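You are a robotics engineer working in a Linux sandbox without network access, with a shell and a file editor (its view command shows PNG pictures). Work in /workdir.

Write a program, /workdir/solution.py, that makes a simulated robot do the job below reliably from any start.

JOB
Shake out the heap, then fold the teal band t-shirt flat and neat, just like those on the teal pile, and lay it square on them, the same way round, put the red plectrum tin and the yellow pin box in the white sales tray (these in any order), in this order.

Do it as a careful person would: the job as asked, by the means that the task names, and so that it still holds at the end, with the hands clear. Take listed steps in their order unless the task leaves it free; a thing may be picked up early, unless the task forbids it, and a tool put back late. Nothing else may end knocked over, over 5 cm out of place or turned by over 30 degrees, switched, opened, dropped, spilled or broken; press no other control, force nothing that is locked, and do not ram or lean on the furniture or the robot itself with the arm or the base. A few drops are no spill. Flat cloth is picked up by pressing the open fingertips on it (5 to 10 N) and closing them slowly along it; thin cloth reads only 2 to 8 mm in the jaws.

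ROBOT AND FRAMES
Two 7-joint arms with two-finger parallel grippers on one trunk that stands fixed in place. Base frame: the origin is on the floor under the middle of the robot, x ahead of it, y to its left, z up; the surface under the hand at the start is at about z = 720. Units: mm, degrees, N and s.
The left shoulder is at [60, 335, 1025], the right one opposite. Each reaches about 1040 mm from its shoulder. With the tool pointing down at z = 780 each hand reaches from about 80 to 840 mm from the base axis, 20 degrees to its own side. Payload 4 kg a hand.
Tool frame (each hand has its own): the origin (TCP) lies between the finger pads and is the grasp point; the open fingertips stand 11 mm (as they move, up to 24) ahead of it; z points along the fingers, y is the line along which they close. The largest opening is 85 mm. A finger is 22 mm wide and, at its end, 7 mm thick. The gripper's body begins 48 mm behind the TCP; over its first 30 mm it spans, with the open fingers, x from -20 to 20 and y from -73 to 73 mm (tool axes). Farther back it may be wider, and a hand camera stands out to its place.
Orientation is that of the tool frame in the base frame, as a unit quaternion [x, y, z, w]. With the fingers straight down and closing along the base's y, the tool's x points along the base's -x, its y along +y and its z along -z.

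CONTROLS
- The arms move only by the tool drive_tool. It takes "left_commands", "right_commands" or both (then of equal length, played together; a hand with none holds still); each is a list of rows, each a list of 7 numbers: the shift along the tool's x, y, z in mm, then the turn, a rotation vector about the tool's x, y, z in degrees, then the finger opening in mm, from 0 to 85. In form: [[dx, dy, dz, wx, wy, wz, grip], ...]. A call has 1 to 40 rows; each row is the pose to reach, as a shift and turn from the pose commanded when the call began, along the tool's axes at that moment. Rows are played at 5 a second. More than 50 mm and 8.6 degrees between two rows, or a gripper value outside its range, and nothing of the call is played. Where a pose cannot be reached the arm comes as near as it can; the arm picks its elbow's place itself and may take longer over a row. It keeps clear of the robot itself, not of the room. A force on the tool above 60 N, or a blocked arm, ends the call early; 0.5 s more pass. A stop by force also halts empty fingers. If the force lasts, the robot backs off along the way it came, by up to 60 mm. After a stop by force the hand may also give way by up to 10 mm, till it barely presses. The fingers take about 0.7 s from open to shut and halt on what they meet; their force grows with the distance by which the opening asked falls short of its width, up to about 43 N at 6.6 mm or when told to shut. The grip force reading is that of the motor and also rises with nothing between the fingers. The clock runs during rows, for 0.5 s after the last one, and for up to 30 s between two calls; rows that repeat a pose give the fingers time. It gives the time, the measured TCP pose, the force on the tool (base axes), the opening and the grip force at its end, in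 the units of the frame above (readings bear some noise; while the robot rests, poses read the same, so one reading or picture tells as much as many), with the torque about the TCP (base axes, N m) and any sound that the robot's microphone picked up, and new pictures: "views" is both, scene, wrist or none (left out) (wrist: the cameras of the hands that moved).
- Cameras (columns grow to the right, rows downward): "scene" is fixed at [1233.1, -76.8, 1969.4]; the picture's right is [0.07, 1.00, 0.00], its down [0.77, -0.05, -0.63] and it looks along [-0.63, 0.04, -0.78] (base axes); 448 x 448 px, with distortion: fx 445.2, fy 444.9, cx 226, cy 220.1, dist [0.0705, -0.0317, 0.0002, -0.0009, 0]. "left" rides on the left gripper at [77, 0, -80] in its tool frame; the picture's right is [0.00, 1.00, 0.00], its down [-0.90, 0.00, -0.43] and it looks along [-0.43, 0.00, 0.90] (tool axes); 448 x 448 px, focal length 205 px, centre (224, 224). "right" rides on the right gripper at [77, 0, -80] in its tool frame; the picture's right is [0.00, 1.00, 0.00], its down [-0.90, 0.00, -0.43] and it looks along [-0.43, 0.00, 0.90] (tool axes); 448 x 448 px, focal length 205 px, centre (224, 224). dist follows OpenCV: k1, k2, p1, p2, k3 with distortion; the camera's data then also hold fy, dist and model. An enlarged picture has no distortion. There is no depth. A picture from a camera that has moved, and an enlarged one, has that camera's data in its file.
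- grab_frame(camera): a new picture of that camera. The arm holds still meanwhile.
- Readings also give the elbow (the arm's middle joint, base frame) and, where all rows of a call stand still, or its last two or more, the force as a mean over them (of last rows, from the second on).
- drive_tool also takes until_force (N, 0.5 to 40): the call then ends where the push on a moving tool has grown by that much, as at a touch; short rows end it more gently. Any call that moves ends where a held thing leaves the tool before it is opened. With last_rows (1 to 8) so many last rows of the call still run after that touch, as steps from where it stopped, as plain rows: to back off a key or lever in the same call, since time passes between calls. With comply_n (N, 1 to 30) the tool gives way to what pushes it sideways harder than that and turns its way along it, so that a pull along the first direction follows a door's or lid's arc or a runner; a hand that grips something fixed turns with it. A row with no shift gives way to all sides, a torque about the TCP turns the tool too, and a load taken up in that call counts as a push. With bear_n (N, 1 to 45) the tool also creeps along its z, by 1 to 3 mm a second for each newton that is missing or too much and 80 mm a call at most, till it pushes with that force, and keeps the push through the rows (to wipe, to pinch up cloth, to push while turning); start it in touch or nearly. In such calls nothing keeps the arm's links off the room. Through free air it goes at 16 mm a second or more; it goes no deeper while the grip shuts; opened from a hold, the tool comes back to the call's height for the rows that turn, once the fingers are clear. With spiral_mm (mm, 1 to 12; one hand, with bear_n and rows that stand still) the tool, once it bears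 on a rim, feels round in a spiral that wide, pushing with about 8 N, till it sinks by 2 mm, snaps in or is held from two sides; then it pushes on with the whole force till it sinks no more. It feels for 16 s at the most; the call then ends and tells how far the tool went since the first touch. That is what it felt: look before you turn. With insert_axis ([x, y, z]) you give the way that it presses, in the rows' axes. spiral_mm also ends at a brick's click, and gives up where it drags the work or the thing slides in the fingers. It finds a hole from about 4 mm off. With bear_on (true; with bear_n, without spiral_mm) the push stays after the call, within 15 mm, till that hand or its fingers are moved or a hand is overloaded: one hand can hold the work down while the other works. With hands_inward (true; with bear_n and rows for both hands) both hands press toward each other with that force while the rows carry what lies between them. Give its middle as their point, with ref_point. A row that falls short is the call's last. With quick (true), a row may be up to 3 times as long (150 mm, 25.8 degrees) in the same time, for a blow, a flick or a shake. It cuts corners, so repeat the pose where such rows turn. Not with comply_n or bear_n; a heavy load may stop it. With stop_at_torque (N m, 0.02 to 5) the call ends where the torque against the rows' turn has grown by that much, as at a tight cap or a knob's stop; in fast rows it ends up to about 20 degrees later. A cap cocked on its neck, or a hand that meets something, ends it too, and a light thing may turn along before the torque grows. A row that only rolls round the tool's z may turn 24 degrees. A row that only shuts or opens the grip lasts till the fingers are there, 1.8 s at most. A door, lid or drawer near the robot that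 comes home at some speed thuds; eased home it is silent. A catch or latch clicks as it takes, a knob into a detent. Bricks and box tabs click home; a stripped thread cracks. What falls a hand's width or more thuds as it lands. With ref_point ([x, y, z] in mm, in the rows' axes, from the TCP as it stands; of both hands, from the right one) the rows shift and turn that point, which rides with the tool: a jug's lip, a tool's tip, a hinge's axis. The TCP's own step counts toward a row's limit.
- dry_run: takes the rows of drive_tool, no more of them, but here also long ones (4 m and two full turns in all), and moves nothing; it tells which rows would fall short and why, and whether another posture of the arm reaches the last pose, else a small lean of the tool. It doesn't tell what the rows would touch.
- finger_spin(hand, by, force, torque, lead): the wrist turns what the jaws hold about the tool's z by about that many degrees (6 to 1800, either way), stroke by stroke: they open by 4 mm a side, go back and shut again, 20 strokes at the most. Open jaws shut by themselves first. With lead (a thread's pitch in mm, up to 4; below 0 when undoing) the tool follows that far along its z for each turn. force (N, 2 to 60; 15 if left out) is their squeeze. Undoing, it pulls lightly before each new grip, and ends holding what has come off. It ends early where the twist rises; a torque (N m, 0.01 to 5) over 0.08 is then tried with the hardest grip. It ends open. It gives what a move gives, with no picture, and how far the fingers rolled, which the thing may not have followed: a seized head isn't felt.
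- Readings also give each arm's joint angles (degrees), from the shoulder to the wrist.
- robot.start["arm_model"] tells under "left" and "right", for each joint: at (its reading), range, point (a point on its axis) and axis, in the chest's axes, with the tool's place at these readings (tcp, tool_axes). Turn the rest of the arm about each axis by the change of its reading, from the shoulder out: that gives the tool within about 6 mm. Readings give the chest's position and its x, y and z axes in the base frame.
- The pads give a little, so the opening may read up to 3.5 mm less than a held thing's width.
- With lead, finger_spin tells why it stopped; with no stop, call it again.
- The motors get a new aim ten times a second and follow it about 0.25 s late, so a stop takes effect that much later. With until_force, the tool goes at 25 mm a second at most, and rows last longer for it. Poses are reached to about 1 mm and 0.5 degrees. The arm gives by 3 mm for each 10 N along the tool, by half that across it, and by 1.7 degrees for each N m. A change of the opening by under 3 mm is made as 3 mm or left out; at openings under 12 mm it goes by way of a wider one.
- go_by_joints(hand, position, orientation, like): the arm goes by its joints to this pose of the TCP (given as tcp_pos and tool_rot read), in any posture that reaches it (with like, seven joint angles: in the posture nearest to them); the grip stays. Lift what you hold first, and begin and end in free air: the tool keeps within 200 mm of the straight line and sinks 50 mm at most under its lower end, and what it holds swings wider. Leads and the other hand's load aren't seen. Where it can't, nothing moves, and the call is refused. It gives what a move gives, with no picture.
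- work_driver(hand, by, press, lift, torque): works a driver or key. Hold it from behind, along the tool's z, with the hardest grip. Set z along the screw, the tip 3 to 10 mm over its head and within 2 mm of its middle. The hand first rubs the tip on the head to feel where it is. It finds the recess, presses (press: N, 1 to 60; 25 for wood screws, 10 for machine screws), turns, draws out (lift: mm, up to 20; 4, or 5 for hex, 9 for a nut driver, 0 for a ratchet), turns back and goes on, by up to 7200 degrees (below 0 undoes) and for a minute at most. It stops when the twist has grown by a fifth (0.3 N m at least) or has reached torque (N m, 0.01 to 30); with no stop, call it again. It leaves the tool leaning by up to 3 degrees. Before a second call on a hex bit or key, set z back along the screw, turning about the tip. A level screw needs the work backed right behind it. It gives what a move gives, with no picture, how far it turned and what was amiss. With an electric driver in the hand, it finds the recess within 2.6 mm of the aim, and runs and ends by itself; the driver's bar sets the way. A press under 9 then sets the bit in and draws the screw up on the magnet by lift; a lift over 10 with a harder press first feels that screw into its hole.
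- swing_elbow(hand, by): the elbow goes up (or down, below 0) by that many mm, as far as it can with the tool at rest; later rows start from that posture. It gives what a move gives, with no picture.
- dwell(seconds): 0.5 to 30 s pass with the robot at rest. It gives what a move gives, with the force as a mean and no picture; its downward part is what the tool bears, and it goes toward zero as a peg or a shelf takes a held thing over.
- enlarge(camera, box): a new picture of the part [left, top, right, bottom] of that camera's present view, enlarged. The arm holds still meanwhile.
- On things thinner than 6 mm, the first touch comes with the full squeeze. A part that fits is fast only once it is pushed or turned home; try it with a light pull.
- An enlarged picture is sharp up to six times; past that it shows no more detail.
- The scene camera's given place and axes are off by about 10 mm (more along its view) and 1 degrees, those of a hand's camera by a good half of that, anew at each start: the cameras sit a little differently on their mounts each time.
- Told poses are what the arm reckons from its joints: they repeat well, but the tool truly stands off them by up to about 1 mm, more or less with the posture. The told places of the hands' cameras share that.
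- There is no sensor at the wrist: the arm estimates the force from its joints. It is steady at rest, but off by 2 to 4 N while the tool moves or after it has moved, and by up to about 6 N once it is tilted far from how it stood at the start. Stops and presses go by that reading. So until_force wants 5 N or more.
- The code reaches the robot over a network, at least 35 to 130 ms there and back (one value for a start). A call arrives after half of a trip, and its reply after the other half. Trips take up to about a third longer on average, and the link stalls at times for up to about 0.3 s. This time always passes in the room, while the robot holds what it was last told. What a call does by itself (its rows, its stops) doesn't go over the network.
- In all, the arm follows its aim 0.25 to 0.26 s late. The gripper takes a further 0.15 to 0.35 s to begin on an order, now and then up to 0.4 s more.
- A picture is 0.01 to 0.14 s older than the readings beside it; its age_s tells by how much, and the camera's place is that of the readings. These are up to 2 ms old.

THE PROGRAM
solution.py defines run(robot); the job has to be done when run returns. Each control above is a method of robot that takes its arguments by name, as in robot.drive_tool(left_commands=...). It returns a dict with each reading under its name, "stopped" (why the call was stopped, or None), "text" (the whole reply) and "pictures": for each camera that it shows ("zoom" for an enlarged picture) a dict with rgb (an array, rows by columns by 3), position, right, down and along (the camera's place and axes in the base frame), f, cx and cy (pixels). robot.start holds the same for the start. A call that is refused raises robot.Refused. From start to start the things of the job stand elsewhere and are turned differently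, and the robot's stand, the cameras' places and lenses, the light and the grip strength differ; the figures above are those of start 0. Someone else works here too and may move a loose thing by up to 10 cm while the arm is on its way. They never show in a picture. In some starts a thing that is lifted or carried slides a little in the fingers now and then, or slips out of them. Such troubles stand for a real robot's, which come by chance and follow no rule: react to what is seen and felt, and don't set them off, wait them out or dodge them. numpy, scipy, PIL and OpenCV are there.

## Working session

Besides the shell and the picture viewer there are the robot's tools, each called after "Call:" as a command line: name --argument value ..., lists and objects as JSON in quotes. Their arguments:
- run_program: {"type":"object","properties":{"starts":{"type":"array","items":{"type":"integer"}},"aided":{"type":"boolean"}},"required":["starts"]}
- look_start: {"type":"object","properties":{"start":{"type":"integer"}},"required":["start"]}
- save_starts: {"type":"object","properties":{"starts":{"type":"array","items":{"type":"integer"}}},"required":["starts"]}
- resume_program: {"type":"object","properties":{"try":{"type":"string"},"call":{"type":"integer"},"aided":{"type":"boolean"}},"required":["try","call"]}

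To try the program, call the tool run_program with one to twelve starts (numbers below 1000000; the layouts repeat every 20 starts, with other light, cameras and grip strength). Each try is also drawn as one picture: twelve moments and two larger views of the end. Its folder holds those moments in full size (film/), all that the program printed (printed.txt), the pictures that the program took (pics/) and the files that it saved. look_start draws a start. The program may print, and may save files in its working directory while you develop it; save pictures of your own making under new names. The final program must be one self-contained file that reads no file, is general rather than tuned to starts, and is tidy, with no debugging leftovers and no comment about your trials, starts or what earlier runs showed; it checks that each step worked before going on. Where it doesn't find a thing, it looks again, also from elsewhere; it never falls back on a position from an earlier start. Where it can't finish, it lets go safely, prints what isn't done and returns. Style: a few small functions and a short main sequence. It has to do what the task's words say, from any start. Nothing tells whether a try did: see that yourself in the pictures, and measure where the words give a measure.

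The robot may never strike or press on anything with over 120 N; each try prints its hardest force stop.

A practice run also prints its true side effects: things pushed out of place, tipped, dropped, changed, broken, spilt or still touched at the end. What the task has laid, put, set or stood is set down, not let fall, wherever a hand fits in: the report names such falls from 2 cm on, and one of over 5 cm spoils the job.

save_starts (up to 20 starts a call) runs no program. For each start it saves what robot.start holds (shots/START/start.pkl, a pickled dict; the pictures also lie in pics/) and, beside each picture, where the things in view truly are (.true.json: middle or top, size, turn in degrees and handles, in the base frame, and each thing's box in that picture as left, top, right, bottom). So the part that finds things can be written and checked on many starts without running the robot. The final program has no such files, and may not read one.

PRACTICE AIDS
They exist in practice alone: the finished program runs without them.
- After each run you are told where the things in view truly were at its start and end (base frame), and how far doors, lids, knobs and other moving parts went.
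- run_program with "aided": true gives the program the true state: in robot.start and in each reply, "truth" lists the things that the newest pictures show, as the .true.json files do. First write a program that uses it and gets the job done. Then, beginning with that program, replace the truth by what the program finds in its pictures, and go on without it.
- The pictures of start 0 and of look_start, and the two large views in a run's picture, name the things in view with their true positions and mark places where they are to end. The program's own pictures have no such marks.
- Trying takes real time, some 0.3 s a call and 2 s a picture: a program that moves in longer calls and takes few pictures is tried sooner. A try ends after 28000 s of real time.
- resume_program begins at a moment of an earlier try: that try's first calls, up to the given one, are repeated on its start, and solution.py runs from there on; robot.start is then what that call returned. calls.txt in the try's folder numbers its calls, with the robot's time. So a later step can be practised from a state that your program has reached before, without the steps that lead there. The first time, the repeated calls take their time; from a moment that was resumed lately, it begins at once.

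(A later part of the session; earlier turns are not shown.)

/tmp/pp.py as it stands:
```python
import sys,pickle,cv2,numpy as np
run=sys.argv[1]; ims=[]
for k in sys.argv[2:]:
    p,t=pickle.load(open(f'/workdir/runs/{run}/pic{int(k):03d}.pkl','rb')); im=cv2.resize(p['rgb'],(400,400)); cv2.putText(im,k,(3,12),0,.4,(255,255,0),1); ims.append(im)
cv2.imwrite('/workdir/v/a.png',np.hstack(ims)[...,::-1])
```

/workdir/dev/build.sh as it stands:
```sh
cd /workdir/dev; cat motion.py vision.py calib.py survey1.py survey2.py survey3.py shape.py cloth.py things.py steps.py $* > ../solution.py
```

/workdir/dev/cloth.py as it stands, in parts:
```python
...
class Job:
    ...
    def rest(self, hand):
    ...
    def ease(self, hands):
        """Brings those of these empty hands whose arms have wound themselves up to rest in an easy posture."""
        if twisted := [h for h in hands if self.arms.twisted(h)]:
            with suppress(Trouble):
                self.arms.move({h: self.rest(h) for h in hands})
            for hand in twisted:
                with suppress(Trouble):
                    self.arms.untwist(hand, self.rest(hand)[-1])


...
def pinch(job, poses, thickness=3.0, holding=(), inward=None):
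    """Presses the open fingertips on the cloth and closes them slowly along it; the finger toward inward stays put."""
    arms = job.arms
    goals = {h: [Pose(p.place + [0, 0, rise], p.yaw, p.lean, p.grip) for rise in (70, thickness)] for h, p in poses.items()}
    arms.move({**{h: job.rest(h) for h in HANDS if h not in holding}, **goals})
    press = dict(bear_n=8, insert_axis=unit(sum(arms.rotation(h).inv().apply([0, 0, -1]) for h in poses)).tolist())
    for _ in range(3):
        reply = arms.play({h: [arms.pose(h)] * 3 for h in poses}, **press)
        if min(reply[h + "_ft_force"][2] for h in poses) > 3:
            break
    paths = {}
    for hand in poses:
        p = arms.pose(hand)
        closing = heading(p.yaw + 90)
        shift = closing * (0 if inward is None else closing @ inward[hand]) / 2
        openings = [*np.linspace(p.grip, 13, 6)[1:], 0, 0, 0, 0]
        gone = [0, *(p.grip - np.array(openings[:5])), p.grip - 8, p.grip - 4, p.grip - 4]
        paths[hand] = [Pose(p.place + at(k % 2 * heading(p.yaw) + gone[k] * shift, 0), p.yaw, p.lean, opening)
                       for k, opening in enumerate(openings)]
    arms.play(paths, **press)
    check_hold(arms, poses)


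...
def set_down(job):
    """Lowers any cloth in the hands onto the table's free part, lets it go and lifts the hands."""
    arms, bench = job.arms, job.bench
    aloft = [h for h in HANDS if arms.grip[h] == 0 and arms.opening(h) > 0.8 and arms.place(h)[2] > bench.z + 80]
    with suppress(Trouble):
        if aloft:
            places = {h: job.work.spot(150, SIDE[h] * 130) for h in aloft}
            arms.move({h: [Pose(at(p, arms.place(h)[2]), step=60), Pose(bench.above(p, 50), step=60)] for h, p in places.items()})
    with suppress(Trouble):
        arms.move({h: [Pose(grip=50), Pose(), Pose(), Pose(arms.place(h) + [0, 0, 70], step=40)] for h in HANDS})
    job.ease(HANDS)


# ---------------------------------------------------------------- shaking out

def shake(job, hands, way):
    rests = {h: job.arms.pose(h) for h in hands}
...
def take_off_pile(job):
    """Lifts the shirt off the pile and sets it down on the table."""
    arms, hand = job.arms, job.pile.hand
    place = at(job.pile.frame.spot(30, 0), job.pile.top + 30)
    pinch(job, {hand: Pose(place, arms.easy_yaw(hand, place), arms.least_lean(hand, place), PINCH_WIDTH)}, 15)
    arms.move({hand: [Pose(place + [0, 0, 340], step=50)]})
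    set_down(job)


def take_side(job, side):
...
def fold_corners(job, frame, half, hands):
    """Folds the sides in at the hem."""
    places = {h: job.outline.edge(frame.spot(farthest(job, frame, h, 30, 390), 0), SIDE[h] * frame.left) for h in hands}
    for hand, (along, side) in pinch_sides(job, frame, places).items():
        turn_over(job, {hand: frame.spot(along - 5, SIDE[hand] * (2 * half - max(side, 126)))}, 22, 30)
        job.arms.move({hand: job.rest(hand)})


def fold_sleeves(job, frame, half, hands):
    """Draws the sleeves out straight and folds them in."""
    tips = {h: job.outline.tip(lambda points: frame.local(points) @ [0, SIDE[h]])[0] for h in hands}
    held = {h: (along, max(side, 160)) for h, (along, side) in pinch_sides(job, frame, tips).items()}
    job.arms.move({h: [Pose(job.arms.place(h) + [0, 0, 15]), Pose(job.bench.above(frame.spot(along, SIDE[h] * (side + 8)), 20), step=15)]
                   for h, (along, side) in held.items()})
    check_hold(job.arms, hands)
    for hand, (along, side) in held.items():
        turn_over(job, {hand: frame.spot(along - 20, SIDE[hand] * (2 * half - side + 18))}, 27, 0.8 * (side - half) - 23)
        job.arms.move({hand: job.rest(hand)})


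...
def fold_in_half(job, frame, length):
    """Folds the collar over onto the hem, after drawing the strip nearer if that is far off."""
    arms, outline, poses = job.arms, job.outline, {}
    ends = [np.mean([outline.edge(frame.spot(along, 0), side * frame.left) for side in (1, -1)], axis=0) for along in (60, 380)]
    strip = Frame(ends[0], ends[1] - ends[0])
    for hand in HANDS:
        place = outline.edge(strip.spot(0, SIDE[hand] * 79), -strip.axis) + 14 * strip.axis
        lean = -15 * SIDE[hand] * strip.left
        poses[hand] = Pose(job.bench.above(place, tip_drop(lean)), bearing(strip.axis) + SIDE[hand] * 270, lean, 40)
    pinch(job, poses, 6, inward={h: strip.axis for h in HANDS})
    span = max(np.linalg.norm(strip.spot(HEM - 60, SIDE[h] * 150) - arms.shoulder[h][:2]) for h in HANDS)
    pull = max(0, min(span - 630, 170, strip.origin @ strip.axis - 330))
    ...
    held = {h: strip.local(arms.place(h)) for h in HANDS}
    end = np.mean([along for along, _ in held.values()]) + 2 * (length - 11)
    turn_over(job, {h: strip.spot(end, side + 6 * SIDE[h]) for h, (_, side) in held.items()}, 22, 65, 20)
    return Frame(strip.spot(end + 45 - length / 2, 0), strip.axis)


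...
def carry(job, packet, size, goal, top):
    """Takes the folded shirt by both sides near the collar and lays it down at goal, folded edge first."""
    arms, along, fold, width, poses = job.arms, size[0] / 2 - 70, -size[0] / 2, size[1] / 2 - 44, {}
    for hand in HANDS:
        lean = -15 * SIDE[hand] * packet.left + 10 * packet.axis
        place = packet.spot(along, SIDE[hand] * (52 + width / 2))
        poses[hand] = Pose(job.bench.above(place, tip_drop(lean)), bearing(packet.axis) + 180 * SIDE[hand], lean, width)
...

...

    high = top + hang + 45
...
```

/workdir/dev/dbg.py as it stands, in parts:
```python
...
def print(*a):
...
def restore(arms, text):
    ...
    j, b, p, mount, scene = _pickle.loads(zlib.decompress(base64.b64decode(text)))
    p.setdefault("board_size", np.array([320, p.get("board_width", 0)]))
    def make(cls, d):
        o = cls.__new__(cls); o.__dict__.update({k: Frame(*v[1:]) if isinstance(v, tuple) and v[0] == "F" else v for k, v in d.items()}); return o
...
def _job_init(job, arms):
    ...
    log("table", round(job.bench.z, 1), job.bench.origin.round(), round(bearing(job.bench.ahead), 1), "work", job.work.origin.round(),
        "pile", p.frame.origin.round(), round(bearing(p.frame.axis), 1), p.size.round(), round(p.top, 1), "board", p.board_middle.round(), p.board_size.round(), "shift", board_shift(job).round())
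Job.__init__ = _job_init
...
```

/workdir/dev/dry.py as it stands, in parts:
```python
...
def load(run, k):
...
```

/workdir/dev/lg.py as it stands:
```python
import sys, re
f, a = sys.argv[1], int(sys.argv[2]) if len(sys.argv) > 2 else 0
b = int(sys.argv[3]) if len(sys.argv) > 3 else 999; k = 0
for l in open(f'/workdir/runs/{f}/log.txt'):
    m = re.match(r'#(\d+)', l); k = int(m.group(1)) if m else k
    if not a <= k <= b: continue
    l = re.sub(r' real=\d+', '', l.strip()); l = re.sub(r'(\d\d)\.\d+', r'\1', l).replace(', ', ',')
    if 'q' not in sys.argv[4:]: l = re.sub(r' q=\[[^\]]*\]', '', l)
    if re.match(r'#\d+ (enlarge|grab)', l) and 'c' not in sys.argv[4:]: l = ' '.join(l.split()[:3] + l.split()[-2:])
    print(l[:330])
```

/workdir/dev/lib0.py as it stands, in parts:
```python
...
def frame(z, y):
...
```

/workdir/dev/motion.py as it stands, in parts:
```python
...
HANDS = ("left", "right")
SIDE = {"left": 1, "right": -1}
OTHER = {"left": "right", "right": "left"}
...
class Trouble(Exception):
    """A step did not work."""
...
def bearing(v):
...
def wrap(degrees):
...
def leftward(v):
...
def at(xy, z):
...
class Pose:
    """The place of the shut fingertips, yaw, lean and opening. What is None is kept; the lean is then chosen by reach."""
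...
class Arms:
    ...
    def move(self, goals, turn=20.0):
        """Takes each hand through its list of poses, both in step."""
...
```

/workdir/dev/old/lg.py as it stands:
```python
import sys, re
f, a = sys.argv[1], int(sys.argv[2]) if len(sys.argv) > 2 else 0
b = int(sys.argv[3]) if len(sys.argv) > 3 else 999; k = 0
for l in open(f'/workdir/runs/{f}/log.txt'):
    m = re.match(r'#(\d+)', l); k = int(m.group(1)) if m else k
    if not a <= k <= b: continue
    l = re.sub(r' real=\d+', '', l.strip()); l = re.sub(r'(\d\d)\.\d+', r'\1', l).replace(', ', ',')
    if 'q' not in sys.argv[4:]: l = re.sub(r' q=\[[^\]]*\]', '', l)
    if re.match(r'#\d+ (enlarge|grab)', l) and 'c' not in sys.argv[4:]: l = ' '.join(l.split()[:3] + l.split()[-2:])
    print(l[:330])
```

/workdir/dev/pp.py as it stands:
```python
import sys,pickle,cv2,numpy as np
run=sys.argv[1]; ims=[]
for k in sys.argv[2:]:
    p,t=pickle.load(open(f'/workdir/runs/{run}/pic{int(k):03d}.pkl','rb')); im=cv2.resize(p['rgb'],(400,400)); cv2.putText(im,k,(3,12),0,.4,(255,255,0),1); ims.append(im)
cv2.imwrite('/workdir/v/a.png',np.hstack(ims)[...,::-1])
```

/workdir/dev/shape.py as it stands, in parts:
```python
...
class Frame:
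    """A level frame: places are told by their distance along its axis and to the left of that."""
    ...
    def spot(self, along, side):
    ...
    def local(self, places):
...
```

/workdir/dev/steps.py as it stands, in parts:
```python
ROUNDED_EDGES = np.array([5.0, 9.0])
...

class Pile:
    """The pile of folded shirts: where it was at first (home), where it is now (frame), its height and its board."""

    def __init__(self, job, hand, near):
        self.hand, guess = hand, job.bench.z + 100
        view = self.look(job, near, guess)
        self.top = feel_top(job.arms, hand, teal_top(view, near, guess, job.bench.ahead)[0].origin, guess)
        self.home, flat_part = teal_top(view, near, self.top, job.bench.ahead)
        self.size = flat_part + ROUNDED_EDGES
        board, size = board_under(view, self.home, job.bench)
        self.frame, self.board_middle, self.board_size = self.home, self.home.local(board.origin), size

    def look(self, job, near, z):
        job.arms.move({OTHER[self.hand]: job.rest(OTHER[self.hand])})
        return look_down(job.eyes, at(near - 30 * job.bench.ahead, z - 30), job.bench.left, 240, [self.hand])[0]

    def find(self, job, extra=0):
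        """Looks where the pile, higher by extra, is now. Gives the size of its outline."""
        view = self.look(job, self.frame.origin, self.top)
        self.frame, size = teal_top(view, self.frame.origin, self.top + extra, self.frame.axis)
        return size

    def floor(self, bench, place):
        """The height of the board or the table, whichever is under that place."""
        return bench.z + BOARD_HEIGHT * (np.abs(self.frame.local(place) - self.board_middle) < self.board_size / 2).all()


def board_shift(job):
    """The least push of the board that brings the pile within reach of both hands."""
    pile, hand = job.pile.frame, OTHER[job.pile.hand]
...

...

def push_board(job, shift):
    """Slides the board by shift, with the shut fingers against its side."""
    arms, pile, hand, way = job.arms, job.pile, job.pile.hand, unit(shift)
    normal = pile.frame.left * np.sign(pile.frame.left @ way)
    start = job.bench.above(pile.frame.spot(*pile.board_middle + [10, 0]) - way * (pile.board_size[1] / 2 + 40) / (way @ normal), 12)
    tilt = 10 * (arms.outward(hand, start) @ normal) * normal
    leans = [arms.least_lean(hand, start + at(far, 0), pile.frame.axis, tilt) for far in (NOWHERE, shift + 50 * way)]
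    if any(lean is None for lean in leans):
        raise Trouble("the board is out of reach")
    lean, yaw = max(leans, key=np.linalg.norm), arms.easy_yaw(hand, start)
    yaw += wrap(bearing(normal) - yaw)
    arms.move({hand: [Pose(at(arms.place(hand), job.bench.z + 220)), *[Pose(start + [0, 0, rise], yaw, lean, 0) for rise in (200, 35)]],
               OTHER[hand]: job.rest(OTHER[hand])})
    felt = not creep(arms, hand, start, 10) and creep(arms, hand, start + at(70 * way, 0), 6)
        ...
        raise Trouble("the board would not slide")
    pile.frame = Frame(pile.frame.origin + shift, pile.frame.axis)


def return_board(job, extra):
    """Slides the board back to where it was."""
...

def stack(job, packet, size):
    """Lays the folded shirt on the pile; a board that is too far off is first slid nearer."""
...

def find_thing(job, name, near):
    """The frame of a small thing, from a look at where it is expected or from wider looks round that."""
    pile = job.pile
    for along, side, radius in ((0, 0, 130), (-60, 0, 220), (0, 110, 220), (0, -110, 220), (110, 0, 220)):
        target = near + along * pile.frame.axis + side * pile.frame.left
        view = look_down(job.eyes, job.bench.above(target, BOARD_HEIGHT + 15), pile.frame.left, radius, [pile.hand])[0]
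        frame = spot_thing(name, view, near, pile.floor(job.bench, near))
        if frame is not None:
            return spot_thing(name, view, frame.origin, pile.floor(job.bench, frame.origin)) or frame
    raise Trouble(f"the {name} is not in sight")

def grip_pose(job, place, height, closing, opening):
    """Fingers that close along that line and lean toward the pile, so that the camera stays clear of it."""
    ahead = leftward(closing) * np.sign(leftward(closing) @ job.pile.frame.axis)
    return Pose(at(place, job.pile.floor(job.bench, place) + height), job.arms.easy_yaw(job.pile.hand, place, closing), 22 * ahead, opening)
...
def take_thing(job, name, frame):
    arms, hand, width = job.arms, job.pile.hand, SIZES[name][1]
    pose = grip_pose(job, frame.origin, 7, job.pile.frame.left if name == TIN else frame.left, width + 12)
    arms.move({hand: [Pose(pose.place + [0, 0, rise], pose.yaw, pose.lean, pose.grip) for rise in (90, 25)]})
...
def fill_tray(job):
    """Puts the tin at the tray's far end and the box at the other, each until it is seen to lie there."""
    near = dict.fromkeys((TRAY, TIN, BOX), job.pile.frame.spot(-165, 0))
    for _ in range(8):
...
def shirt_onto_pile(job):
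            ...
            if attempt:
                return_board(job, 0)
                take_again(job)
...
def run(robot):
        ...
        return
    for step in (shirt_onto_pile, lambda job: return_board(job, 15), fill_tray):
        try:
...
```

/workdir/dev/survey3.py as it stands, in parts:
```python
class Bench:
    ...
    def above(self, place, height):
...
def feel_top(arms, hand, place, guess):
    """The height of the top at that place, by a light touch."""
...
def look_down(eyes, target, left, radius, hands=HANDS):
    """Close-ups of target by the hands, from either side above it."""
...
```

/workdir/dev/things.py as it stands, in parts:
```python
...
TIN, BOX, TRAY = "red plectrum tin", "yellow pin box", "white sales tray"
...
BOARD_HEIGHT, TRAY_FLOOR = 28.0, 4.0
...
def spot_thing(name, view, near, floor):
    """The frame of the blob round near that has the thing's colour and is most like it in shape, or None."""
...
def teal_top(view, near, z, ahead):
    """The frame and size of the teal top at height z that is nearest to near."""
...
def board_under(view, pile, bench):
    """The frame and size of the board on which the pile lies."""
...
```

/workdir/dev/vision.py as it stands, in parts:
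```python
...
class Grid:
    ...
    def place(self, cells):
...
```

View /workdir/v/b.png

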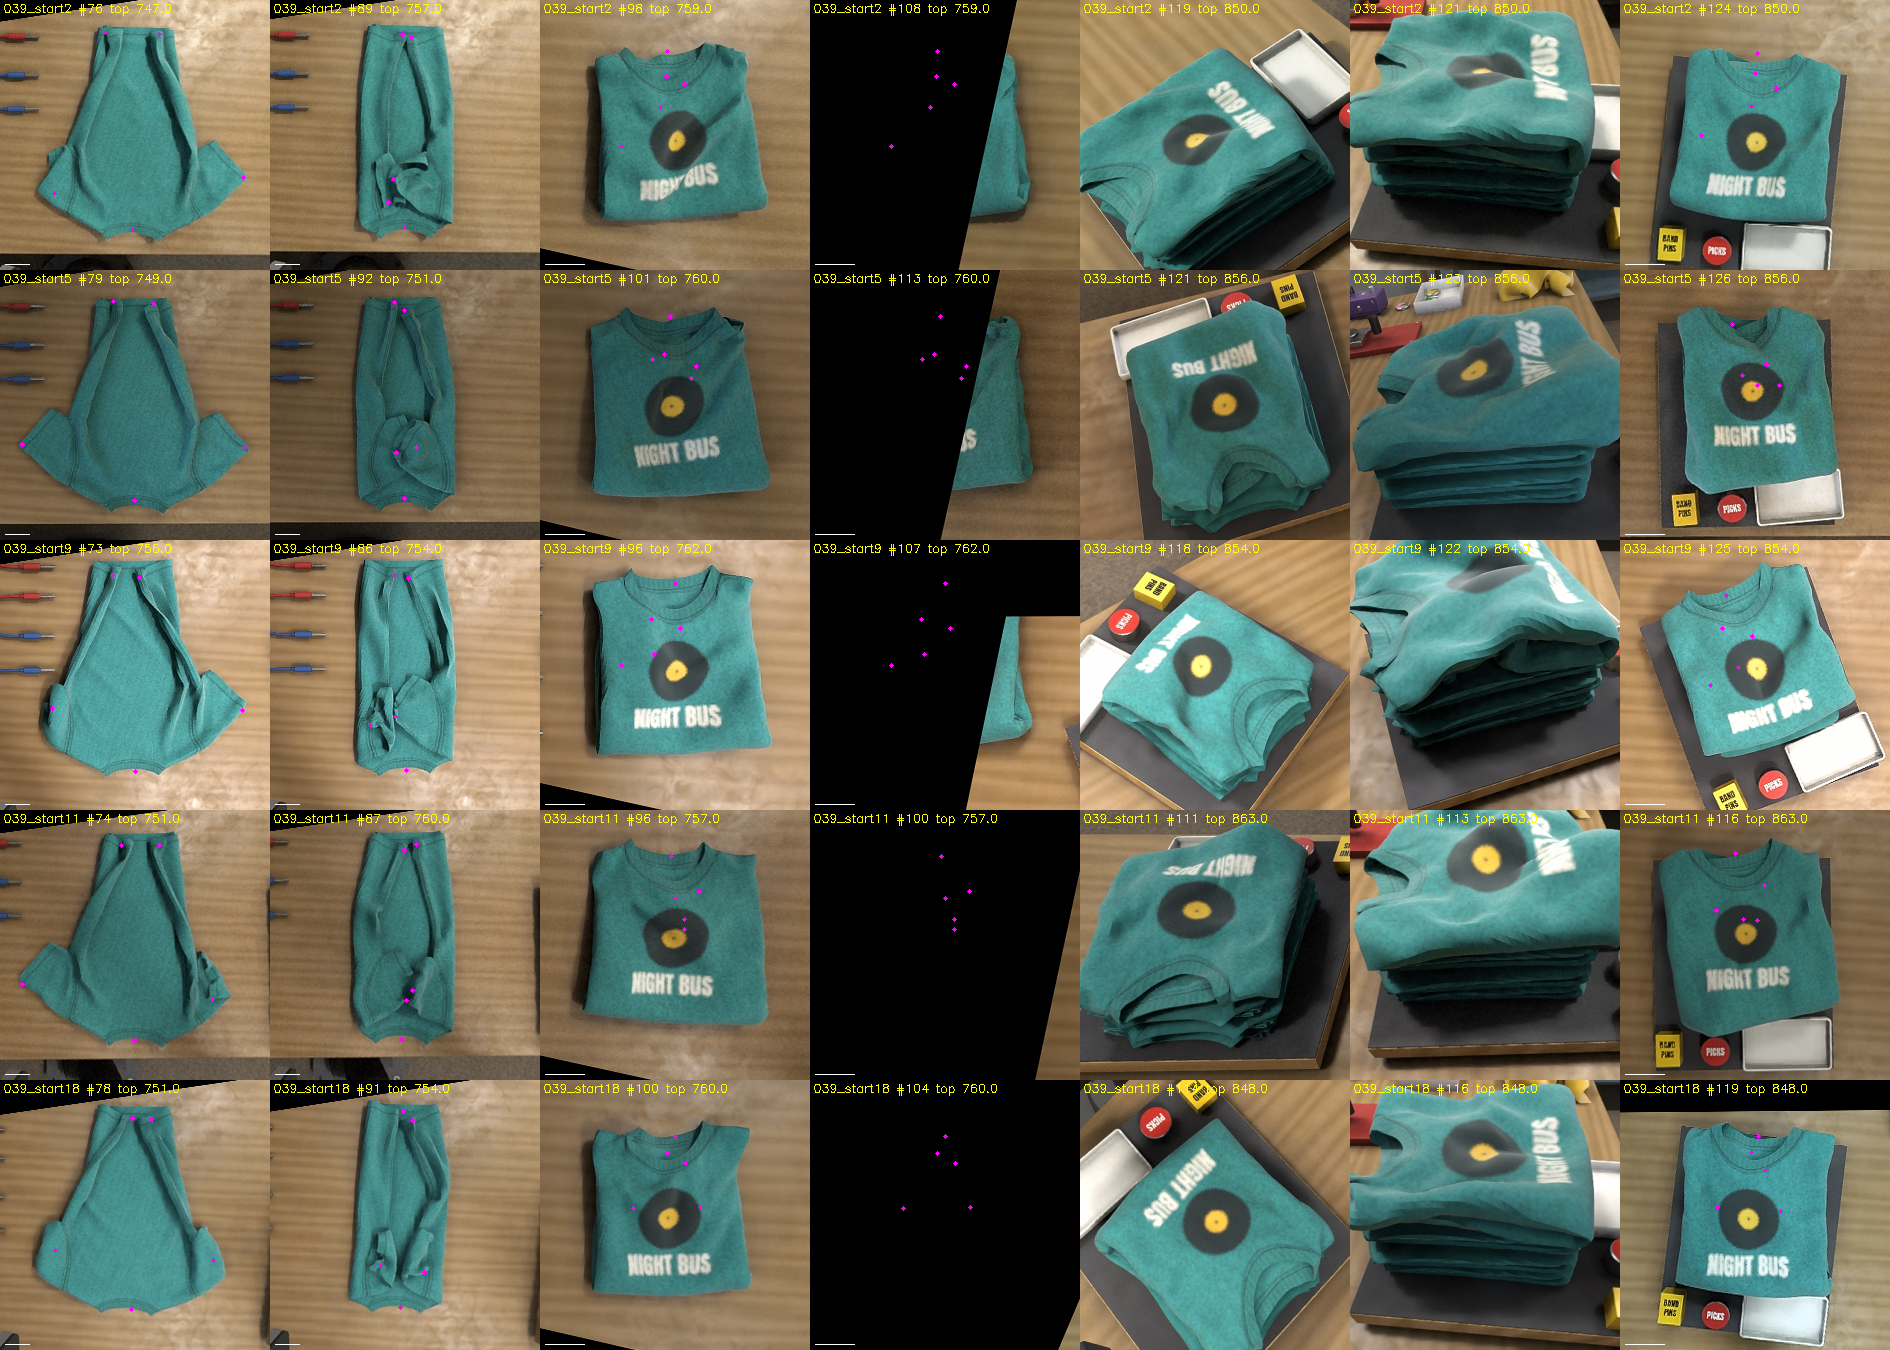

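```bash
cd /workdir; for r in 036_start4 036_start7 038_start10 039_start2 039_start5 039_start9 039_start11 039_start18; do echo $r; grep "carry" runs/$r/log.txt | grep -v enlarge | sed 's/ q=\[[^]]*\]//g; s/real=[0-9]* //; s/\.[0-9]\([],]\)/\1/g' | cut -c1-170 | tail -5; done; python - <<'E'
import pickle,glob,numpy as np
for r in '039_start2 039_start5 039_start9 039_start11 039_start18'.split():
    for f in sorted(glob.glob(f'/workdir/runs/{r}/pic*.pkl')):
        p,t=pickle.load(open(f,'rb'))
        if t and (p['who'].endswith('find_packet/look') and p['hand']=='left' or 'stack/snap' in p['who']):
            n=np.array(t['neck']); print(r,p['who'][-16:],'hem-neck',(np.array(t['own_corners'][:2])-n).tolist(),'centre',(np.array(t['centre'])-n),t['top_z'])
E
```

```text
036_start4
#105 t=220.0 n=27 l [548, -280, 1014] F[0, -1, 2] o=7.2 r [531, -397, 1012] F[1, 0, 0] o=6.5 @stack/carry
#106 t=223.6 n=15 l [698, -296, 845] F[-0, -0, 4] o=7.2 r [684, -421, 847] F[0, -1, 0] o=6.5 @stack/carry
#107 t=226.4 n=8 l [702, -267, 917] F[-0, 0, 2] o=25.9 r [680, -451, 920] F[-0, 0, -0] o=26.4 @stack/carry/let_go
#108 t=230.8 n=11 l [444, 608, 1123] F[0, 0, 0] o=85.2 r [434, -454, 1122] F[0, -0, -2] o=85.2 @stack/carry/let_go/ease
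#109 t=243.1 n=0 r [435, -454, 1123] F[-2, -0, -2] o=85.2 @stack/carry/let_go/ease/untwist
036_start7
#111 t=225.9 n=8 l [583, -303, 920] F[0, 0, -2] o=26.1 r [553, -486, 920] F[0, 0, -0] o=25.5 @stack/carry/let_go
#112 t=227.3 n=10 l [585, -302, 980] F[0, 0, -2] o=26.1 r [559, -482, 966] F[0, 1, -0] o=25.5 !right hand out of reach, approached as far as the arm can: row 2 (row 2: jo
#113 t=228.8 n=1 l [585, -302, 980] F[0, 1, -2] o=85.3 r [559, -483, 966] F[0, 1, -0] o=85.3 @stack/carry/let_go/ease/arrive
#114 t=237.7 n=0 l [435, 536, 1123] F[0, 1, -1] o=85.3 @stack/carry/let_go/ease/untwist
#115 t=248.4 n=0 r [434, -461, 1122] F[-1, 0, -1] o=85.3 @stack/carry/let_go/ease/untwist
038_start10
#101 t=195.8 n=25 l [494, -365, 997] F[-0, -1, -1] o=7.0 r [511, -489, 1000] F[-0, 0, 1] o=6.6 @stack/carry
#102 t=199.1 n=14 l [627, -345, 845] F[0, -1, -0] o=7.0 r [644, -474, 846] F[-1, -0, 3] o=6.6 @stack/carry
#103 t=201.7 n=8 l [624, -315, 916] F[-1, -1, -1] o=26.1 r [647, -504, 920] F[-0, 0, 0] o=25.7 @stack/carry/let_go
#104 t=205.4 n=10 l [510, 510, 1122] F[-1, -0, 0] o=85.0 r [504, -487, 1124] F[0, -0, 2] o=84.6 @stack/carry/let_go/ease
#105 t=219.7 n=0 r [506, -488, 1124] F[1, -0, 0] o=84.6 @stack/carry/let_go/ease/untwist
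039_start2
#113 t=222.2 n=23 l [618, -281, 998] F[-1, -1, -0] o=6.1 r [603, -398, 999] F[-1, 2, -3] o=6.7 @stack/carry
#114 t=225.6 n=14 l [753, -290, 844] F[-1, -0, 2] o=6.1 r [744, -415, 846] F[-0, -0, 2] o=6.7 @stack/carry
#115 t=228.3 n=8 l [755, -261, 914] F[-2, -0, -2] o=25.9 r [740, -445, 921] F[-1, -0, -1] o=25.6 @stack/carry/let_go
#116 t=232.2 n=10 l [507, 453, 1125] F[0, 0, 0] o=85.1 r [505, -569, 1123] F[0, 0, -1] o=85.1 @stack/carry/let_go/ease
#117 t=246.1 n=0 r [503, -568, 1124] F[-0, -0, -1] o=85.1 @stack/carry/let_go/ease/untwist
039_start5
#115 t=222.1 n=3 l [845, 96, 749] F[-0, 1, 3] o=55.6 r [858, -69, 751] F[-3, 0, 7] o=55.2 @stack/carry/pinch
#116 t=224.7 n=9 l [848, 70, 748] F[0, 2, 6] o=6.4 r [857, -43, 750] F[0, -0, 7] o=6.8 @stack/carry/pinch
#117 t=230.4 n=25 l [671, -263, 1012] F[0, -1, -0] o=4.8 r [672, -376, 1014] F[-1, 1, 0] o=6.8 @stack/carry
#118 t=234.8 n=15 l [817, -256, 837] F[0, -0, 1] o=4.8 r [824, -379, 847] F[0, 0, 4] o=6.8 @stack/carry
#119 t=237.8 n=8 l [817, -226, 912] F[0, -0, 0] o=26.0 r [825, -408, 921] F[0, 2, 1] o=25.6 @stack/carry/let_go
039_start9
#112 t=227.7 n=26 l [374, -558, 1007] F[2, -1, -0] o=6.8 r [420, -682, 1024] F[-1, -0, 2] o=6.5 @stack/carry
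#113 t=228.5 n=1 l [374, -558, 1006] F[2, -2, -0] o=6.8 r [420, -681, 1024] F[-1, -0, 2] o=6.5 @stack/carry/arrive
#114 t=229.3 n=1 l [377, -557, 1015] F[1, -2, 0] o=6.8 r [419, -682, 1026] F[0, -2, 0] o=6.5 @stack/carry/arrive
#115 t=233.1 n=15 l [507, -515, 837] F[0, -1, 0] o=6.8 r [552, -639, 846] F[0, -1, 2] o=6.5 @stack/carry
#116 t=235.7 n=8 l [498, -486, 912] F[1, -1, 0] o=25.9 r [561, -667, 921] F[1, 0, 0] o=26.4 @stack/carry/let_go
039_start11
#105 t=197.5 n=26 l [441, -352, 1010] F[-0, -2, -1] o=6.9 r [450, -471, 1011] F[-0, 1, 1] o=6.9 @stack/carry
#106 t=201.8 n=15 l [586, -344, 842] F[-0, -2, 0] o=6.9 r [592, -466, 844] F[-1, 0, 5] o=6.9 @stack/carry
#107 t=205.9 n=8 l [586, -314, 918] F[-0, -1, -0] o=26.0 r [592, -496, 918] F[-1, 1, 0] o=25.6 @stack/carry/let_go
#108 t=209.8 n=10 l [507, 486, 1124] F[-0, -0, -0] o=85.3 r [505, -510, 1124] F[-2, 2, 1] o=85.3 @stack/carry/let_go/ease
#109 t=217.0 n=0 r [504, -509, 1123] F[-1, 1, 0] o=85.3 @stack/carry/let_go/ease/untwist
039_start18
#108 t=220.2 n=26 l [364, -175, 1009] F[0, 0, -1] o=6.5 r [355, -300, 1010] F[-0, 0, -0] o=5.0 @stack/carry
#109 t=223.6 n=14 l [498, -189, 846] F[-0, 0, 0] o=6.5 r [486, -313, 846] F[-0, -0, 2] o=5.0 @stack/carry
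#110 t=226.2 n=8 l [500, -159, 920] F[0, -0, -1] o=26.3 r [484, -342, 921] F[-0, 0, -1] o=26.3 @stack/carry/let_go
#111 t=229.9 n=10 l [506, 685, 1125] F[1, -1, -0] o=85.3 r [511, -453, 1124] F[0, 0, -0] o=85.0 @stack/carry/let_go/ease
#112 t=236.4 n=0 r [511, -453, 1123] F[1, 0, 1] o=85.0 @stack/carry/let_go/ease/untwist
039_start2 find_packet/look hem-neck [[-31.0, 2.0, 2.0], [-42.0, -21.0, 2.0]] centre [-105.   -9.    7.] 759.0
039_start2 stack/snap hem-neck [[-26.0, 3.0, 8.0], [-44.0, -24.0, 7.0]] centre [-103.    3.   12.] 850.0
039_start5 find_packet/look hem-neck [[-49.0, 7.0, 6.0], [-64.0, -33.0, 9.0]] centre [-112.   -6.   12.] 760.0
039_start5 stack/snap hem-neck [[-78.0, -59.0, 0.0], [-51.0, -43.0, 15.0]] centre [-102.  -28.   15.] 856.0
039_start9 find_packet/look hem-neck [[-45.0, 29.0, 9.0], [-57.0, -7.0, 8.0]] centre [-115.    0.   11.] 762.0
039_start9 stack/snap hem-neck [[-42.0, 5.0, 8.0], [-52.0, -33.0, 5.0]] centre [-100.  -36.   12.] 854.0
039_start11 find_packet/look hem-neck [[-52.0, -4.0, 7.0], [-43.0, -35.0, 8.0]] centre [-111.   -4.   11.] 757.0
039_start11 stack/snap hem-neck [[-84.0, -28.0, 2.0], [-40.0, -37.0, 6.0]] centre [-115.  -25.   15.] 863.0
039_start18 find_packet/look hem-neck [[-22.0, 10.0, 4.0], [-34.0, -13.0, 14.0]] centre [-99.   0.  13.] 760.0
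039_start18 stack/snap hem-neck [[-20.0, 9.0, 4.0], [-43.0, -8.0, 9.0]] centre [-99.   5.  12.] 848.0
```

```bash
cd /workdir; grep -n "carry" runs/039_start11/log.txt | cut -c1-60; python dev/film.py 2>&1 | tail -3; cat dev/film.py; ls runs/039_start11/film; python dev/lg.py 039_start11 135 146 c q | cut -c1-260
```

```text
119:#101 t=183.8 real=1175 n=6 l [693.5, 92.3, 757.7] F[0.1,
120:#102 t=184.9 real=1184 n=3 l [693.5, 90.0, 747.8] F[-0.7
121:#103 t=186.1 real=1192 n=3 l [693.7, 89.9, 747.0] F[-4.1
122:#104 t=188.8 real=1221 n=9 l [693.7, 61.1, 748.5] F[-2.4
123:#105 t=197.5 real=1313 n=26 l [441.2, -352.2, 1010.0] F[
124:#106 t=201.8 real=1373 n=15 l [586.6, -344.1, 842.4] F[-
125:#107 t=205.9 real=1417 n=8 l [586.1, -314.2, 918.5] F[-0
126:#108 t=209.8 real=1423 n=10 l [507.7, 486.9, 1124.0] F[-
127:#109 t=217.0 real=1434 n=0 r [504.8, -509.6, 1123.7] F[-
    run=sys.argv[1]; x,y,w=[int(a) for a in sys.argv[2:5]]; ks=[int(a) for a in sys.argv[5:]]
        ~~~~~~~~^^^
IndexError: list index out of range
import cv2,glob,sys,numpy as np
run=sys.argv[1]; x,y,w=[int(a) for a in sys.argv[2:5]]; ks=[int(a) for a in sys.argv[5:]]
fs=sorted(glob.glob(f'/workdir/runs/{run}/film/*.png'))
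c=[cv2.putText(cv2.resize(cv2.imread(fs[k])[y:y+w,x:x+w],(400,400),interpolation=cv2.INTER_CUBIC),fs[k].split('/')[-1],(3,12),0,.4,(0,255,255)) for k in ks]
while len(c)>3 and len(c)%3: c.append(c[0]*0)
cv2.imwrite('/workdir/v/a.png',np.vstack([np.hstack(c[i:i+3]) for i in range(0,len(c),3)]))
00_0s.png
01_18s.png
02_45s.png
03_65s.png
04_84s.png
05_114s.png
06_138s.png
07_176s.png
08_210s.png
09_246s.png
10_308s.png
11_356s.png
#135 enlarge right [[580,-422,814],[623,-431,818],[580,-404,823],[591,-370,811]] [663,-394,812] 0.3 863 @fill_tray/find_thing
found white sales tray [ 407 -474] 92
#136 t=252 n=2 r [381,-500,983] F[-1.1,1.8,-0.7] o=85 q=[-31,16,-1,100,-2,70,40] @fill_tray/find_thing
#137 enlarge right [[580,-422,814],[623,-431,818],[580,-404,823],[591,-370,811]] [663,-394,812] 0.3 863 @fill_tray/find_thing
found red plectrum tin [ 406 -499] 45
#138 t=255 n=3 r [389,-288,973] F[-0.5,0.9,0.4] o=85 q=[-2,15,-11,105,3,70,-1] @fill_tray/find_thing
#139 enlarge right [[580,-422,814],[623,-431,818],[580,-404,823],[591,-370,811]] [663,-394,812] 0.3 863 @fill_tray/find_thing
found yellow pin box [ 393 -301] 180
#140 t=258 n=2 r [385,-305,973] F[-2.0,1.8,-1.2] o=85 q=[-4,15,-10,105,2,70,2] @fill_tray/find_thing
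#141 enlarge right [[580,-422,814],[623,-431,818],[580,-404,823],[591,-370,811]] [663,-394,812] 0.3 863 @fill_tray/find_thing
found yellow pin box [ 393 -300] 0
#142 t=260 n=3 r [388,-300,775] F[-1.5,0.8,0.5] o=46 q=[12,30,5,139,16,0,-24] @fill_tray/take_thing
#143 t=261 n=4 r [387,-300,770] F[-1.3,1.6,1.5] o=46 q=[12,31,6,139,16,-1,-24] !stopped in row 3 (right hand): the force on the tool changed by as much as was asked; the commanded pose now lies on the row's line,as far along as the tool got @fill_tray/take_thi
PRINT Trying again,as the fingers met something at the yellow pin box.
#144 t=263 n=8 r [388,-301,880] F[-1.4,2.2,0.6] o=54 q=[1,12,-8,132,10,26,-17] @fill_tray/release
#145 t=265 n=3 r [382,-501,984] F[-1.5,2.1,0.1] o=85 q=[-33,16,-3,100,-2,70,40] @fill_tray/find_thing
#146 enlarge right [[580,-422,814],[623,-431,818],[580,-404,823],[591,-370,811]] [664,-394,812] 0.3 863 @fill_tray/find_thing
found white sales tray [ 407 -474] 92
```

```bash
cd /workdir; python dev/lg.py 039_start18 119 145 c q | cut -c1-200; python dev/pp.py 039_start18 $(grep "enlarge.*find_thing" runs/039_start18/log.txt | tail -3 | sed 's/#\([0-9]*\).*/\1/')
```

```text
#119 enlarge right [[545,-240,816],[522,-257,821],[470,-276,819],[475,-197,819]] [565,-249,812] 0.26 848 @stack/find/look
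box [ 468. -243.] -2.0 [209. 189.]
top [ 468. -243.] -2.0 [209. 189.]
#120 t=248 n=3 r [303,-208,942] F[0.5,0.7,-0.4] o=85 q=[21,15,-8,112,3,69,-32] @fill_tray/find_thing
#121 enlarge right [[545,-240,816],[522,-257,821],[470,-276,819],[475,-197,819]] [565,-249,812] 0.26 848 @fill_tray/find_thing
found white sales tray [ 303 -293. ] 84
#122 t=251 n=2 r [300,-209,941] F[2.8,0.5,-1.3] o=85 q=[21,16,-8,112,3,69,-32] @fill_tray/find_thing
#123 enlarge right [[545,-240,816],[522,-257,821],[470,-276,819],[475,-197,819]] [565,-249,812] 0.26 848 @fill_tray/find_thing
found red plectrum tin [ 307 -189] 90
#124 t=252 n=2 r [302,-208,941] F[1.8,0.1,0.0] o=85 q=[21,16,-8,112,3,69,-33] @fill_tray/find_thing
#125 enlarge right [[545,-240,816],[522,-257,821],[470,-276,819],[475,-197,819]] [565,-249,812] 0.26 848 @fill_tray/find_thing
#126 t=254 n=2 r [201,-219,980] F[0.9,2.1,-1.9] o=85 q=[21,-12,-17,129,0,64,-40] @fill_tray/find_thing
#127 enlarge right [[545,-240,816],[522,-257,821],[470,-276,819],[475,-197,819]] [565,-249,812] 0.26 848 @fill_tray/find_thing
found yellow pin box [ 317 -124] 173
#128 t=256 n=3 r [287,-158,931] F[0.8,0.4,0.3] o=85 q=[25,17,-17,113,6,65,-47] @fill_tray/find_thing
#129 enlarge right [[545,-240,816],[522,-257,821],[470,-276,819],[475,-197,819]] [565,-249,812] 0.26 848 @fill_tray/find_thing
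found red plectrum tin [ 307 -189] 90
#130 t=258 n=3 r [303,-185,804] F[-0.1,0.8,0.8] o=54 q=[40,25,-5,138,42,22,-87] @fill_tray/take_thing
#131 t=260 n=4 r [304,-185,778] F[0.5,0.3,0.7] o=54 q=[46,30,2,139,48,16,-93] @fill_tray/take_thing/creep
#132 t=262 n=4 r [304,-184,779] F[-0.3,0.0,-0.2] o=42 q=[43,30,-1,138,46,18,-90] @fill_tray/take_thing
#133 t=264 n=7 r [302,-316,804] F[2.5,1.4,-0.8] o=42 q=[-9,26,-20,137,26,27,-40] @fill_tray/lay_in_tray
#134 t=265 n=4 r [304,-317,787] F[0.3,1.8,-1.3] o=42 q=[-6,29,-16,137,29,23,-42] !stopped in row 4 (right hand): the force on the tool changed by as much as was asked; the commanded pose now lies on t
#135 t=266 n=2 r [304,-317,786] F[0.9,0.9,0.5] o=42 q=[-6,29,-16,138,29,23,-43] !stopped in row 2 (right hand): the force on the tool changed by as much as was asked; the commanded pose now lies on th
#136 t=268 n=8 r [302,-317,895] F[1.3,-0.5,-1.3] o=50 q=[-18,11,-28,129,11,47,-24] @fill_tray/release
#137 t=270 n=2 r [306,-279,926] F[1.9,0.3,0.3] o=85 q=[-12,18,-30,115,8,67,-25] @fill_tray/find_thing
#138 enlarge right [[545,-240,816],[522,-258,821],[470,-276,819],[475,-197,819]] [565,-250,812] 0.26 848 @fill_tray/find_thing
found white sales tray [ 304 -294] 83
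#139 t=271 n=2 r [305,-278,926] F[2.2,0.4,0.7] o=85 q=[-12,18,-30,116,8,66,-25] @fill_tray/find_thing
#140 enlarge right [[545,-240,816],[522,-258,821],[470,-276,819],[475,-197,819]] [565,-250,812] 0.26 848 @fill_tray/find_thing
PRINT Not done: the right camera cannot be aimed at [ 244. -291.  763.].
#141 t=274 n=5 l [501,682,1192] F[-0.3,-1.8,-1.4] o=50 q=[-15,30,53,49,-30,96,16] r [300,-279,997] F[0.8,0.7,0.2] o=50 q=[-18,0,-30,116,1,70,-14] @set_down
#142 t=276 n=4 l [505,685,1124] F[0.1,-1.6,-1.0] o=85 q=[-16,35,52,53,-31,95,18] r [510,-454,1122] F[-0.7,0.4,1.5] o=85 q=[-25,17,-14,72,4,85,-3] @
```

View /workdir/v/a.png

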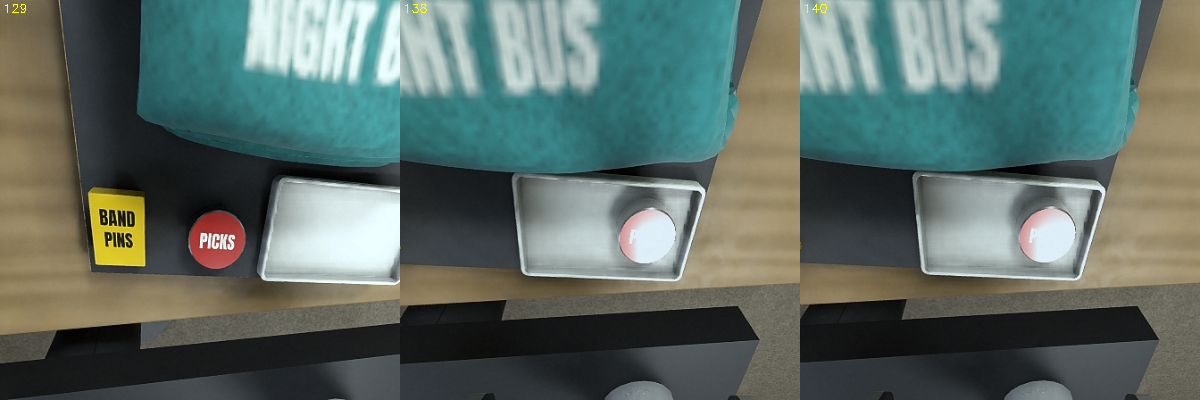

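```bash
cd /workdir; python - <<'E'
import sys; sys.path.insert(0,'dev'); from ed import sub
sub('steps.py',
 (("class Pile:","def board_shift("),'''class Pile:
    """The pile of folded shirts and the board that it lies on; home is where the board was at first."""

    def __init__(self, job, hand, near):
        self.hand, guess = hand, job.bench.z + 100
        view = self.look(job, near, guess)
        self.top = feel_top(job.arms, hand, teal_top(view, near, guess, job.bench.ahead)[0].origin, guess)
        self.frame, flat_part = teal_top(view, near, self.top, job.bench.ahead)
        self.board, self.board_size = board_under(view, self.frame, job.bench)
        self.size, self.home, self.added = flat_part + ROUNDED_EDGES, self.board.origin, 0

    def look(self, job, near, z):
        job.arms.move({OTHER[self.hand]: job.rest(OTHER[self.hand])})
        return look_down(job.eyes, at(near - 30 * job.bench.ahead, z - 30), job.bench.left, 240, [self.hand])[0]

    def outline(self, job):
        """The frame and size of the pile as it is seen from above now."""
        return teal_top(self.look(job, self.frame.origin, self.top), self.frame.origin, self.top + self.added, self.frame.axis)

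    def note(self, frame):
        """Notes that the pile is now there, and the board with it."""
        self.frame, self.board = frame, Frame(self.board.origin + frame.origin - self.frame.origin, self.board.axis)

    def floor(self, bench, place):
        """The height of the board or the table, whichever is under that place."""
        return bench.z + BOARD_HEIGHT * (np.abs(self.board.local(place)) < self.board_size / 2 + 12).all()


'''),
 ("normal = pile.frame.left * np.sign(pile.frame.left @ way)","normal = pile.board.left * np.sign(pile.board.left @ way)"),
 ("pile.frame.spot(*pile.board_middle + [10, 0])","pile.board.spot(10, 0)"),
 ("start + at(far, 0), pile.frame.axis, tilt)","start + at(far, 0), pile.board.axis, tilt)"),
 ("    pile.frame = Frame(pile.frame.origin + shift, pile.frame.axis)\n","    pile.note(Frame(pile.frame.origin + shift, pile.frame.axis))\n    pile.note(pile.outline(job)[0])\n"),
 (("def return_board(","def stack("),'''def return_board(job):
    """Slides the board back to where it was."""
    for _ in range(3):
        shift, left = job.pile.home - job.pile.board.origin, job.pile.board.left
        across = left * (left @ shift)
        if np.linalg.norm(across) < 20:
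            return
        push_board(job, across + (shift - across) * min(1, 0.5 * np.linalg.norm(across) / np.linalg.norm(shift - across)))


'''),
 (("        push_board(job, shift)\n    pile.find(job)","def find_thing("),'''        push_board(job, shift)
    else:
        pile.note(pile.outline(job)[0])
    goal = pile.frame
    carry(job, packet, size, goal, pile.top)
    pile.added = 15
    pile.frame, outline = pile.outline(job)
    overhang = np.abs(goal.local(pile.frame.origin)) + (outline - pile.size) / 2
    if overhang.max() > 22 or abs(wrap(bearing(pile.frame.axis) - bearing(goal.axis))) > 8:
        raise Trouble("the shirt does not lie square on the pile")


'''),
 (("    pile = job.pile\n    for along, side, radius","    raise Trouble(f\"the {name} is not in sight"),'''    pile = job.pile
    for along, side, radius in ((0, 0, 130), (0, 110, 190), (0, -110, 190), (-60, 0, 220), (110, 0, 220), (0, 0, 260)):
        target = job.bench.above(near + along * pile.board.axis + side * pile.board.left, BOARD_HEIGHT + 15)
        with suppress(Trouble):
            view = look_down(job.eyes, target, pile.board.left, radius, [pile.hand])[0]
            if frame := spot_thing(name, view, near, pile.floor(job.bench, near)):
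                return spot_thing(name, view, frame.origin, pile.floor(job.bench, frame.origin)) or frame
'''),
 ("np.sign(leftward(closing) @ job.pile.frame.axis)","np.sign(leftward(closing) @ job.pile.board.axis)"),
 ("job.pile.frame.left if name == TIN","job.pile.board.left if name == TIN"),
 ("job.pile.frame.spot(-165, 0))","job.pile.board.spot(-130, 0))"),
 ("return_board(job, 0)","return_board(job)"),
 ("lambda job: return_board(job, 15)","return_board"))
sub('cloth.py',
 ("    arms.move({**{h: job.rest(h) for h in HANDS if h not in holding}, **goals})\n",
  "    idle = {h: job.rest(h) for h in HANDS if h not in holding and h not in poses}\n"
  "    if any(SIDE[h] * (arms.place(h) - poses[OTHER[h]].place)[:2] @ job.bench.left < 300 for h in idle):\n"
  "        arms.move(idle)\n    arms.move({**idle, **goals})\n"),
 ("step=50)]})\n    set_down(job)\n","step=50)]})\n    job.pile.added = 0\n    set_down(job)\n"),
 ("""    with suppress(Trouble):
        arms.move({h: [Pose(grip=50), Pose(), Pose(), Pose(arms.place(h) + [0, 0, 70], step=40)] for h in HANDS})
""","""    try:
        arms.move({h: [Pose(grip=50), Pose(), Pose(), Pose(arms.place(h) + [0, 0, 70], step=40)] for h in HANDS})
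    except Trouble:
        for hand in 2 * HANDS:
            with suppress(Trouble):
                arms.move({hand: [Pose(at(arms.place(hand) + [0, 100 * SIDE[hand], 0], max(arms.place(hand)[2], bench.z + 160)), grip=50)]})
"""),
 ("(2 * half - max(side, 126)))","(2 * half - max(side, 126) + 6))"),
 ("(2 * half - side + 18))","(2 * half - side + 13))"),
 ("+ 2 * (length - 11)","+ 2 * (length - 10)"),
 ("size[0] / 2 - 70, -size[0] / 2, size[1] / 2 - 44, {}","125 - size[0] / 2, -size[0] / 2, size[1] / 2 - 42, {}"),
 ("(52 + width / 2))","(46 + width / 2))"))
sub('dbg.py',("p.board_middle.round()","p.board.origin.round()"),
 ('    p.setdefault("board_size", np.array([320, p.get("board_width", 0)]))\n','    if "board" not in p:\n        p.setdefault("board_size", np.array([320, p.get("board_width", 0)])); f = Frame(*p["frame"][1:]); p["board"] = ("F", f.spot(*p["board_middle"]), f.axis); p["home"] = p["board"][1]; p["added"] = 0\n'))
E
grep -n "pile.frame\|\.find(" dev/*.py | grep -v "^dev/[et][0-9]" | cut -c1-170; sed -n '/^def carry/,$p' dev/cloth.py
```

```text
dev/cloth.py:177:    place = at(job.pile.frame.spot(30, 0), job.pile.top + 30)
dev/steps.py:37:    pile, hand = job.pile.frame, OTHER[job.pile.hand]
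dev/steps.py:71:    pile.note(Frame(pile.frame.origin + shift, pile.frame.axis))
dev/steps.py:89:        lack = 275 - SIDE[pile.hand] * packet.local(pile.frame.origin + shift)[1]
dev/steps.py:97:    goal = pile.frame
dev/steps.py:100:    pile.frame, outline = pile.outline(job)
dev/steps.py:101:    overhang = np.abs(goal.local(pile.frame.origin)) + (outline - pile.size) / 2
dev/steps.py:102:    if overhang.max() > 22 or abs(wrap(bearing(pile.frame.axis) - bearing(goal.axis))) > 8:
def carry(job, packet, size, goal, top):
    """Takes the folded shirt by both sides near the collar and lays it down at goal, folded edge first."""
    arms, along, fold, width, poses = job.arms, 125 - size[0] / 2, -size[0] / 2, size[1] / 2 - 42, {}
    for hand in HANDS:
        lean = -15 * SIDE[hand] * packet.left + 10 * packet.axis
        place = packet.spot(along, SIDE[hand] * (46 + width / 2))
        poses[hand] = Pose(job.bench.above(place, tip_drop(lean)), bearing(packet.axis) + 180 * SIDE[hand], lean, width)
    pinch(job, poses, 10, inward={h: -SIDE[h] * packet.left for h in HANDS})
    half, hang = np.linalg.norm(arms.place("left") - arms.place("right")) / 2 + 3, along - fold

    def both(frame, along, z, pitch, step=30):
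        pitch = min(pitch, np.degrees(np.arcsin(np.clip((frame.spot(along, 0) @ frame.axis - 240) / HAND_LENGTH, 0, 1))))
        return {h: Pose(at(frame.spot(along, SIDE[h] * half), z), bearing(frame.axis) + 180 * SIDE[h],
                        pitch * frame.axis - 15 * SIDE[h] * frame.left, step=step) for h in HANDS}

    high = top + hang + 45
    move_both(arms, *[both(packet, fold + hang * np.cos(a), job.bench.z + 12 + (hang - 10) * np.sin(a), 10 + 25 * a)
                      for a in np.radians([20, 45, 70, 90])],
              both(packet, fold, high, 50), both(goal, fold + 5, high, 50, 45), *[both(goal, fold + 5, high, 50)] * 2)
    check_hold(arms, HANDS)
    move_both(arms, *[both(goal, fold + 5 + (hang - 5) * np.sin(a), top + 14 + (hang - 20) * np.cos(a) ** 1.3, 50 - 18 * a, 20)
                      for a in np.radians([0, 15, 35, 60, 89])])
    check_hold(arms, HANDS)
    let_go(job, {h: at(30 * SIDE[h] * goal.left, 0)[:2] for h in HANDS}, 26)
```

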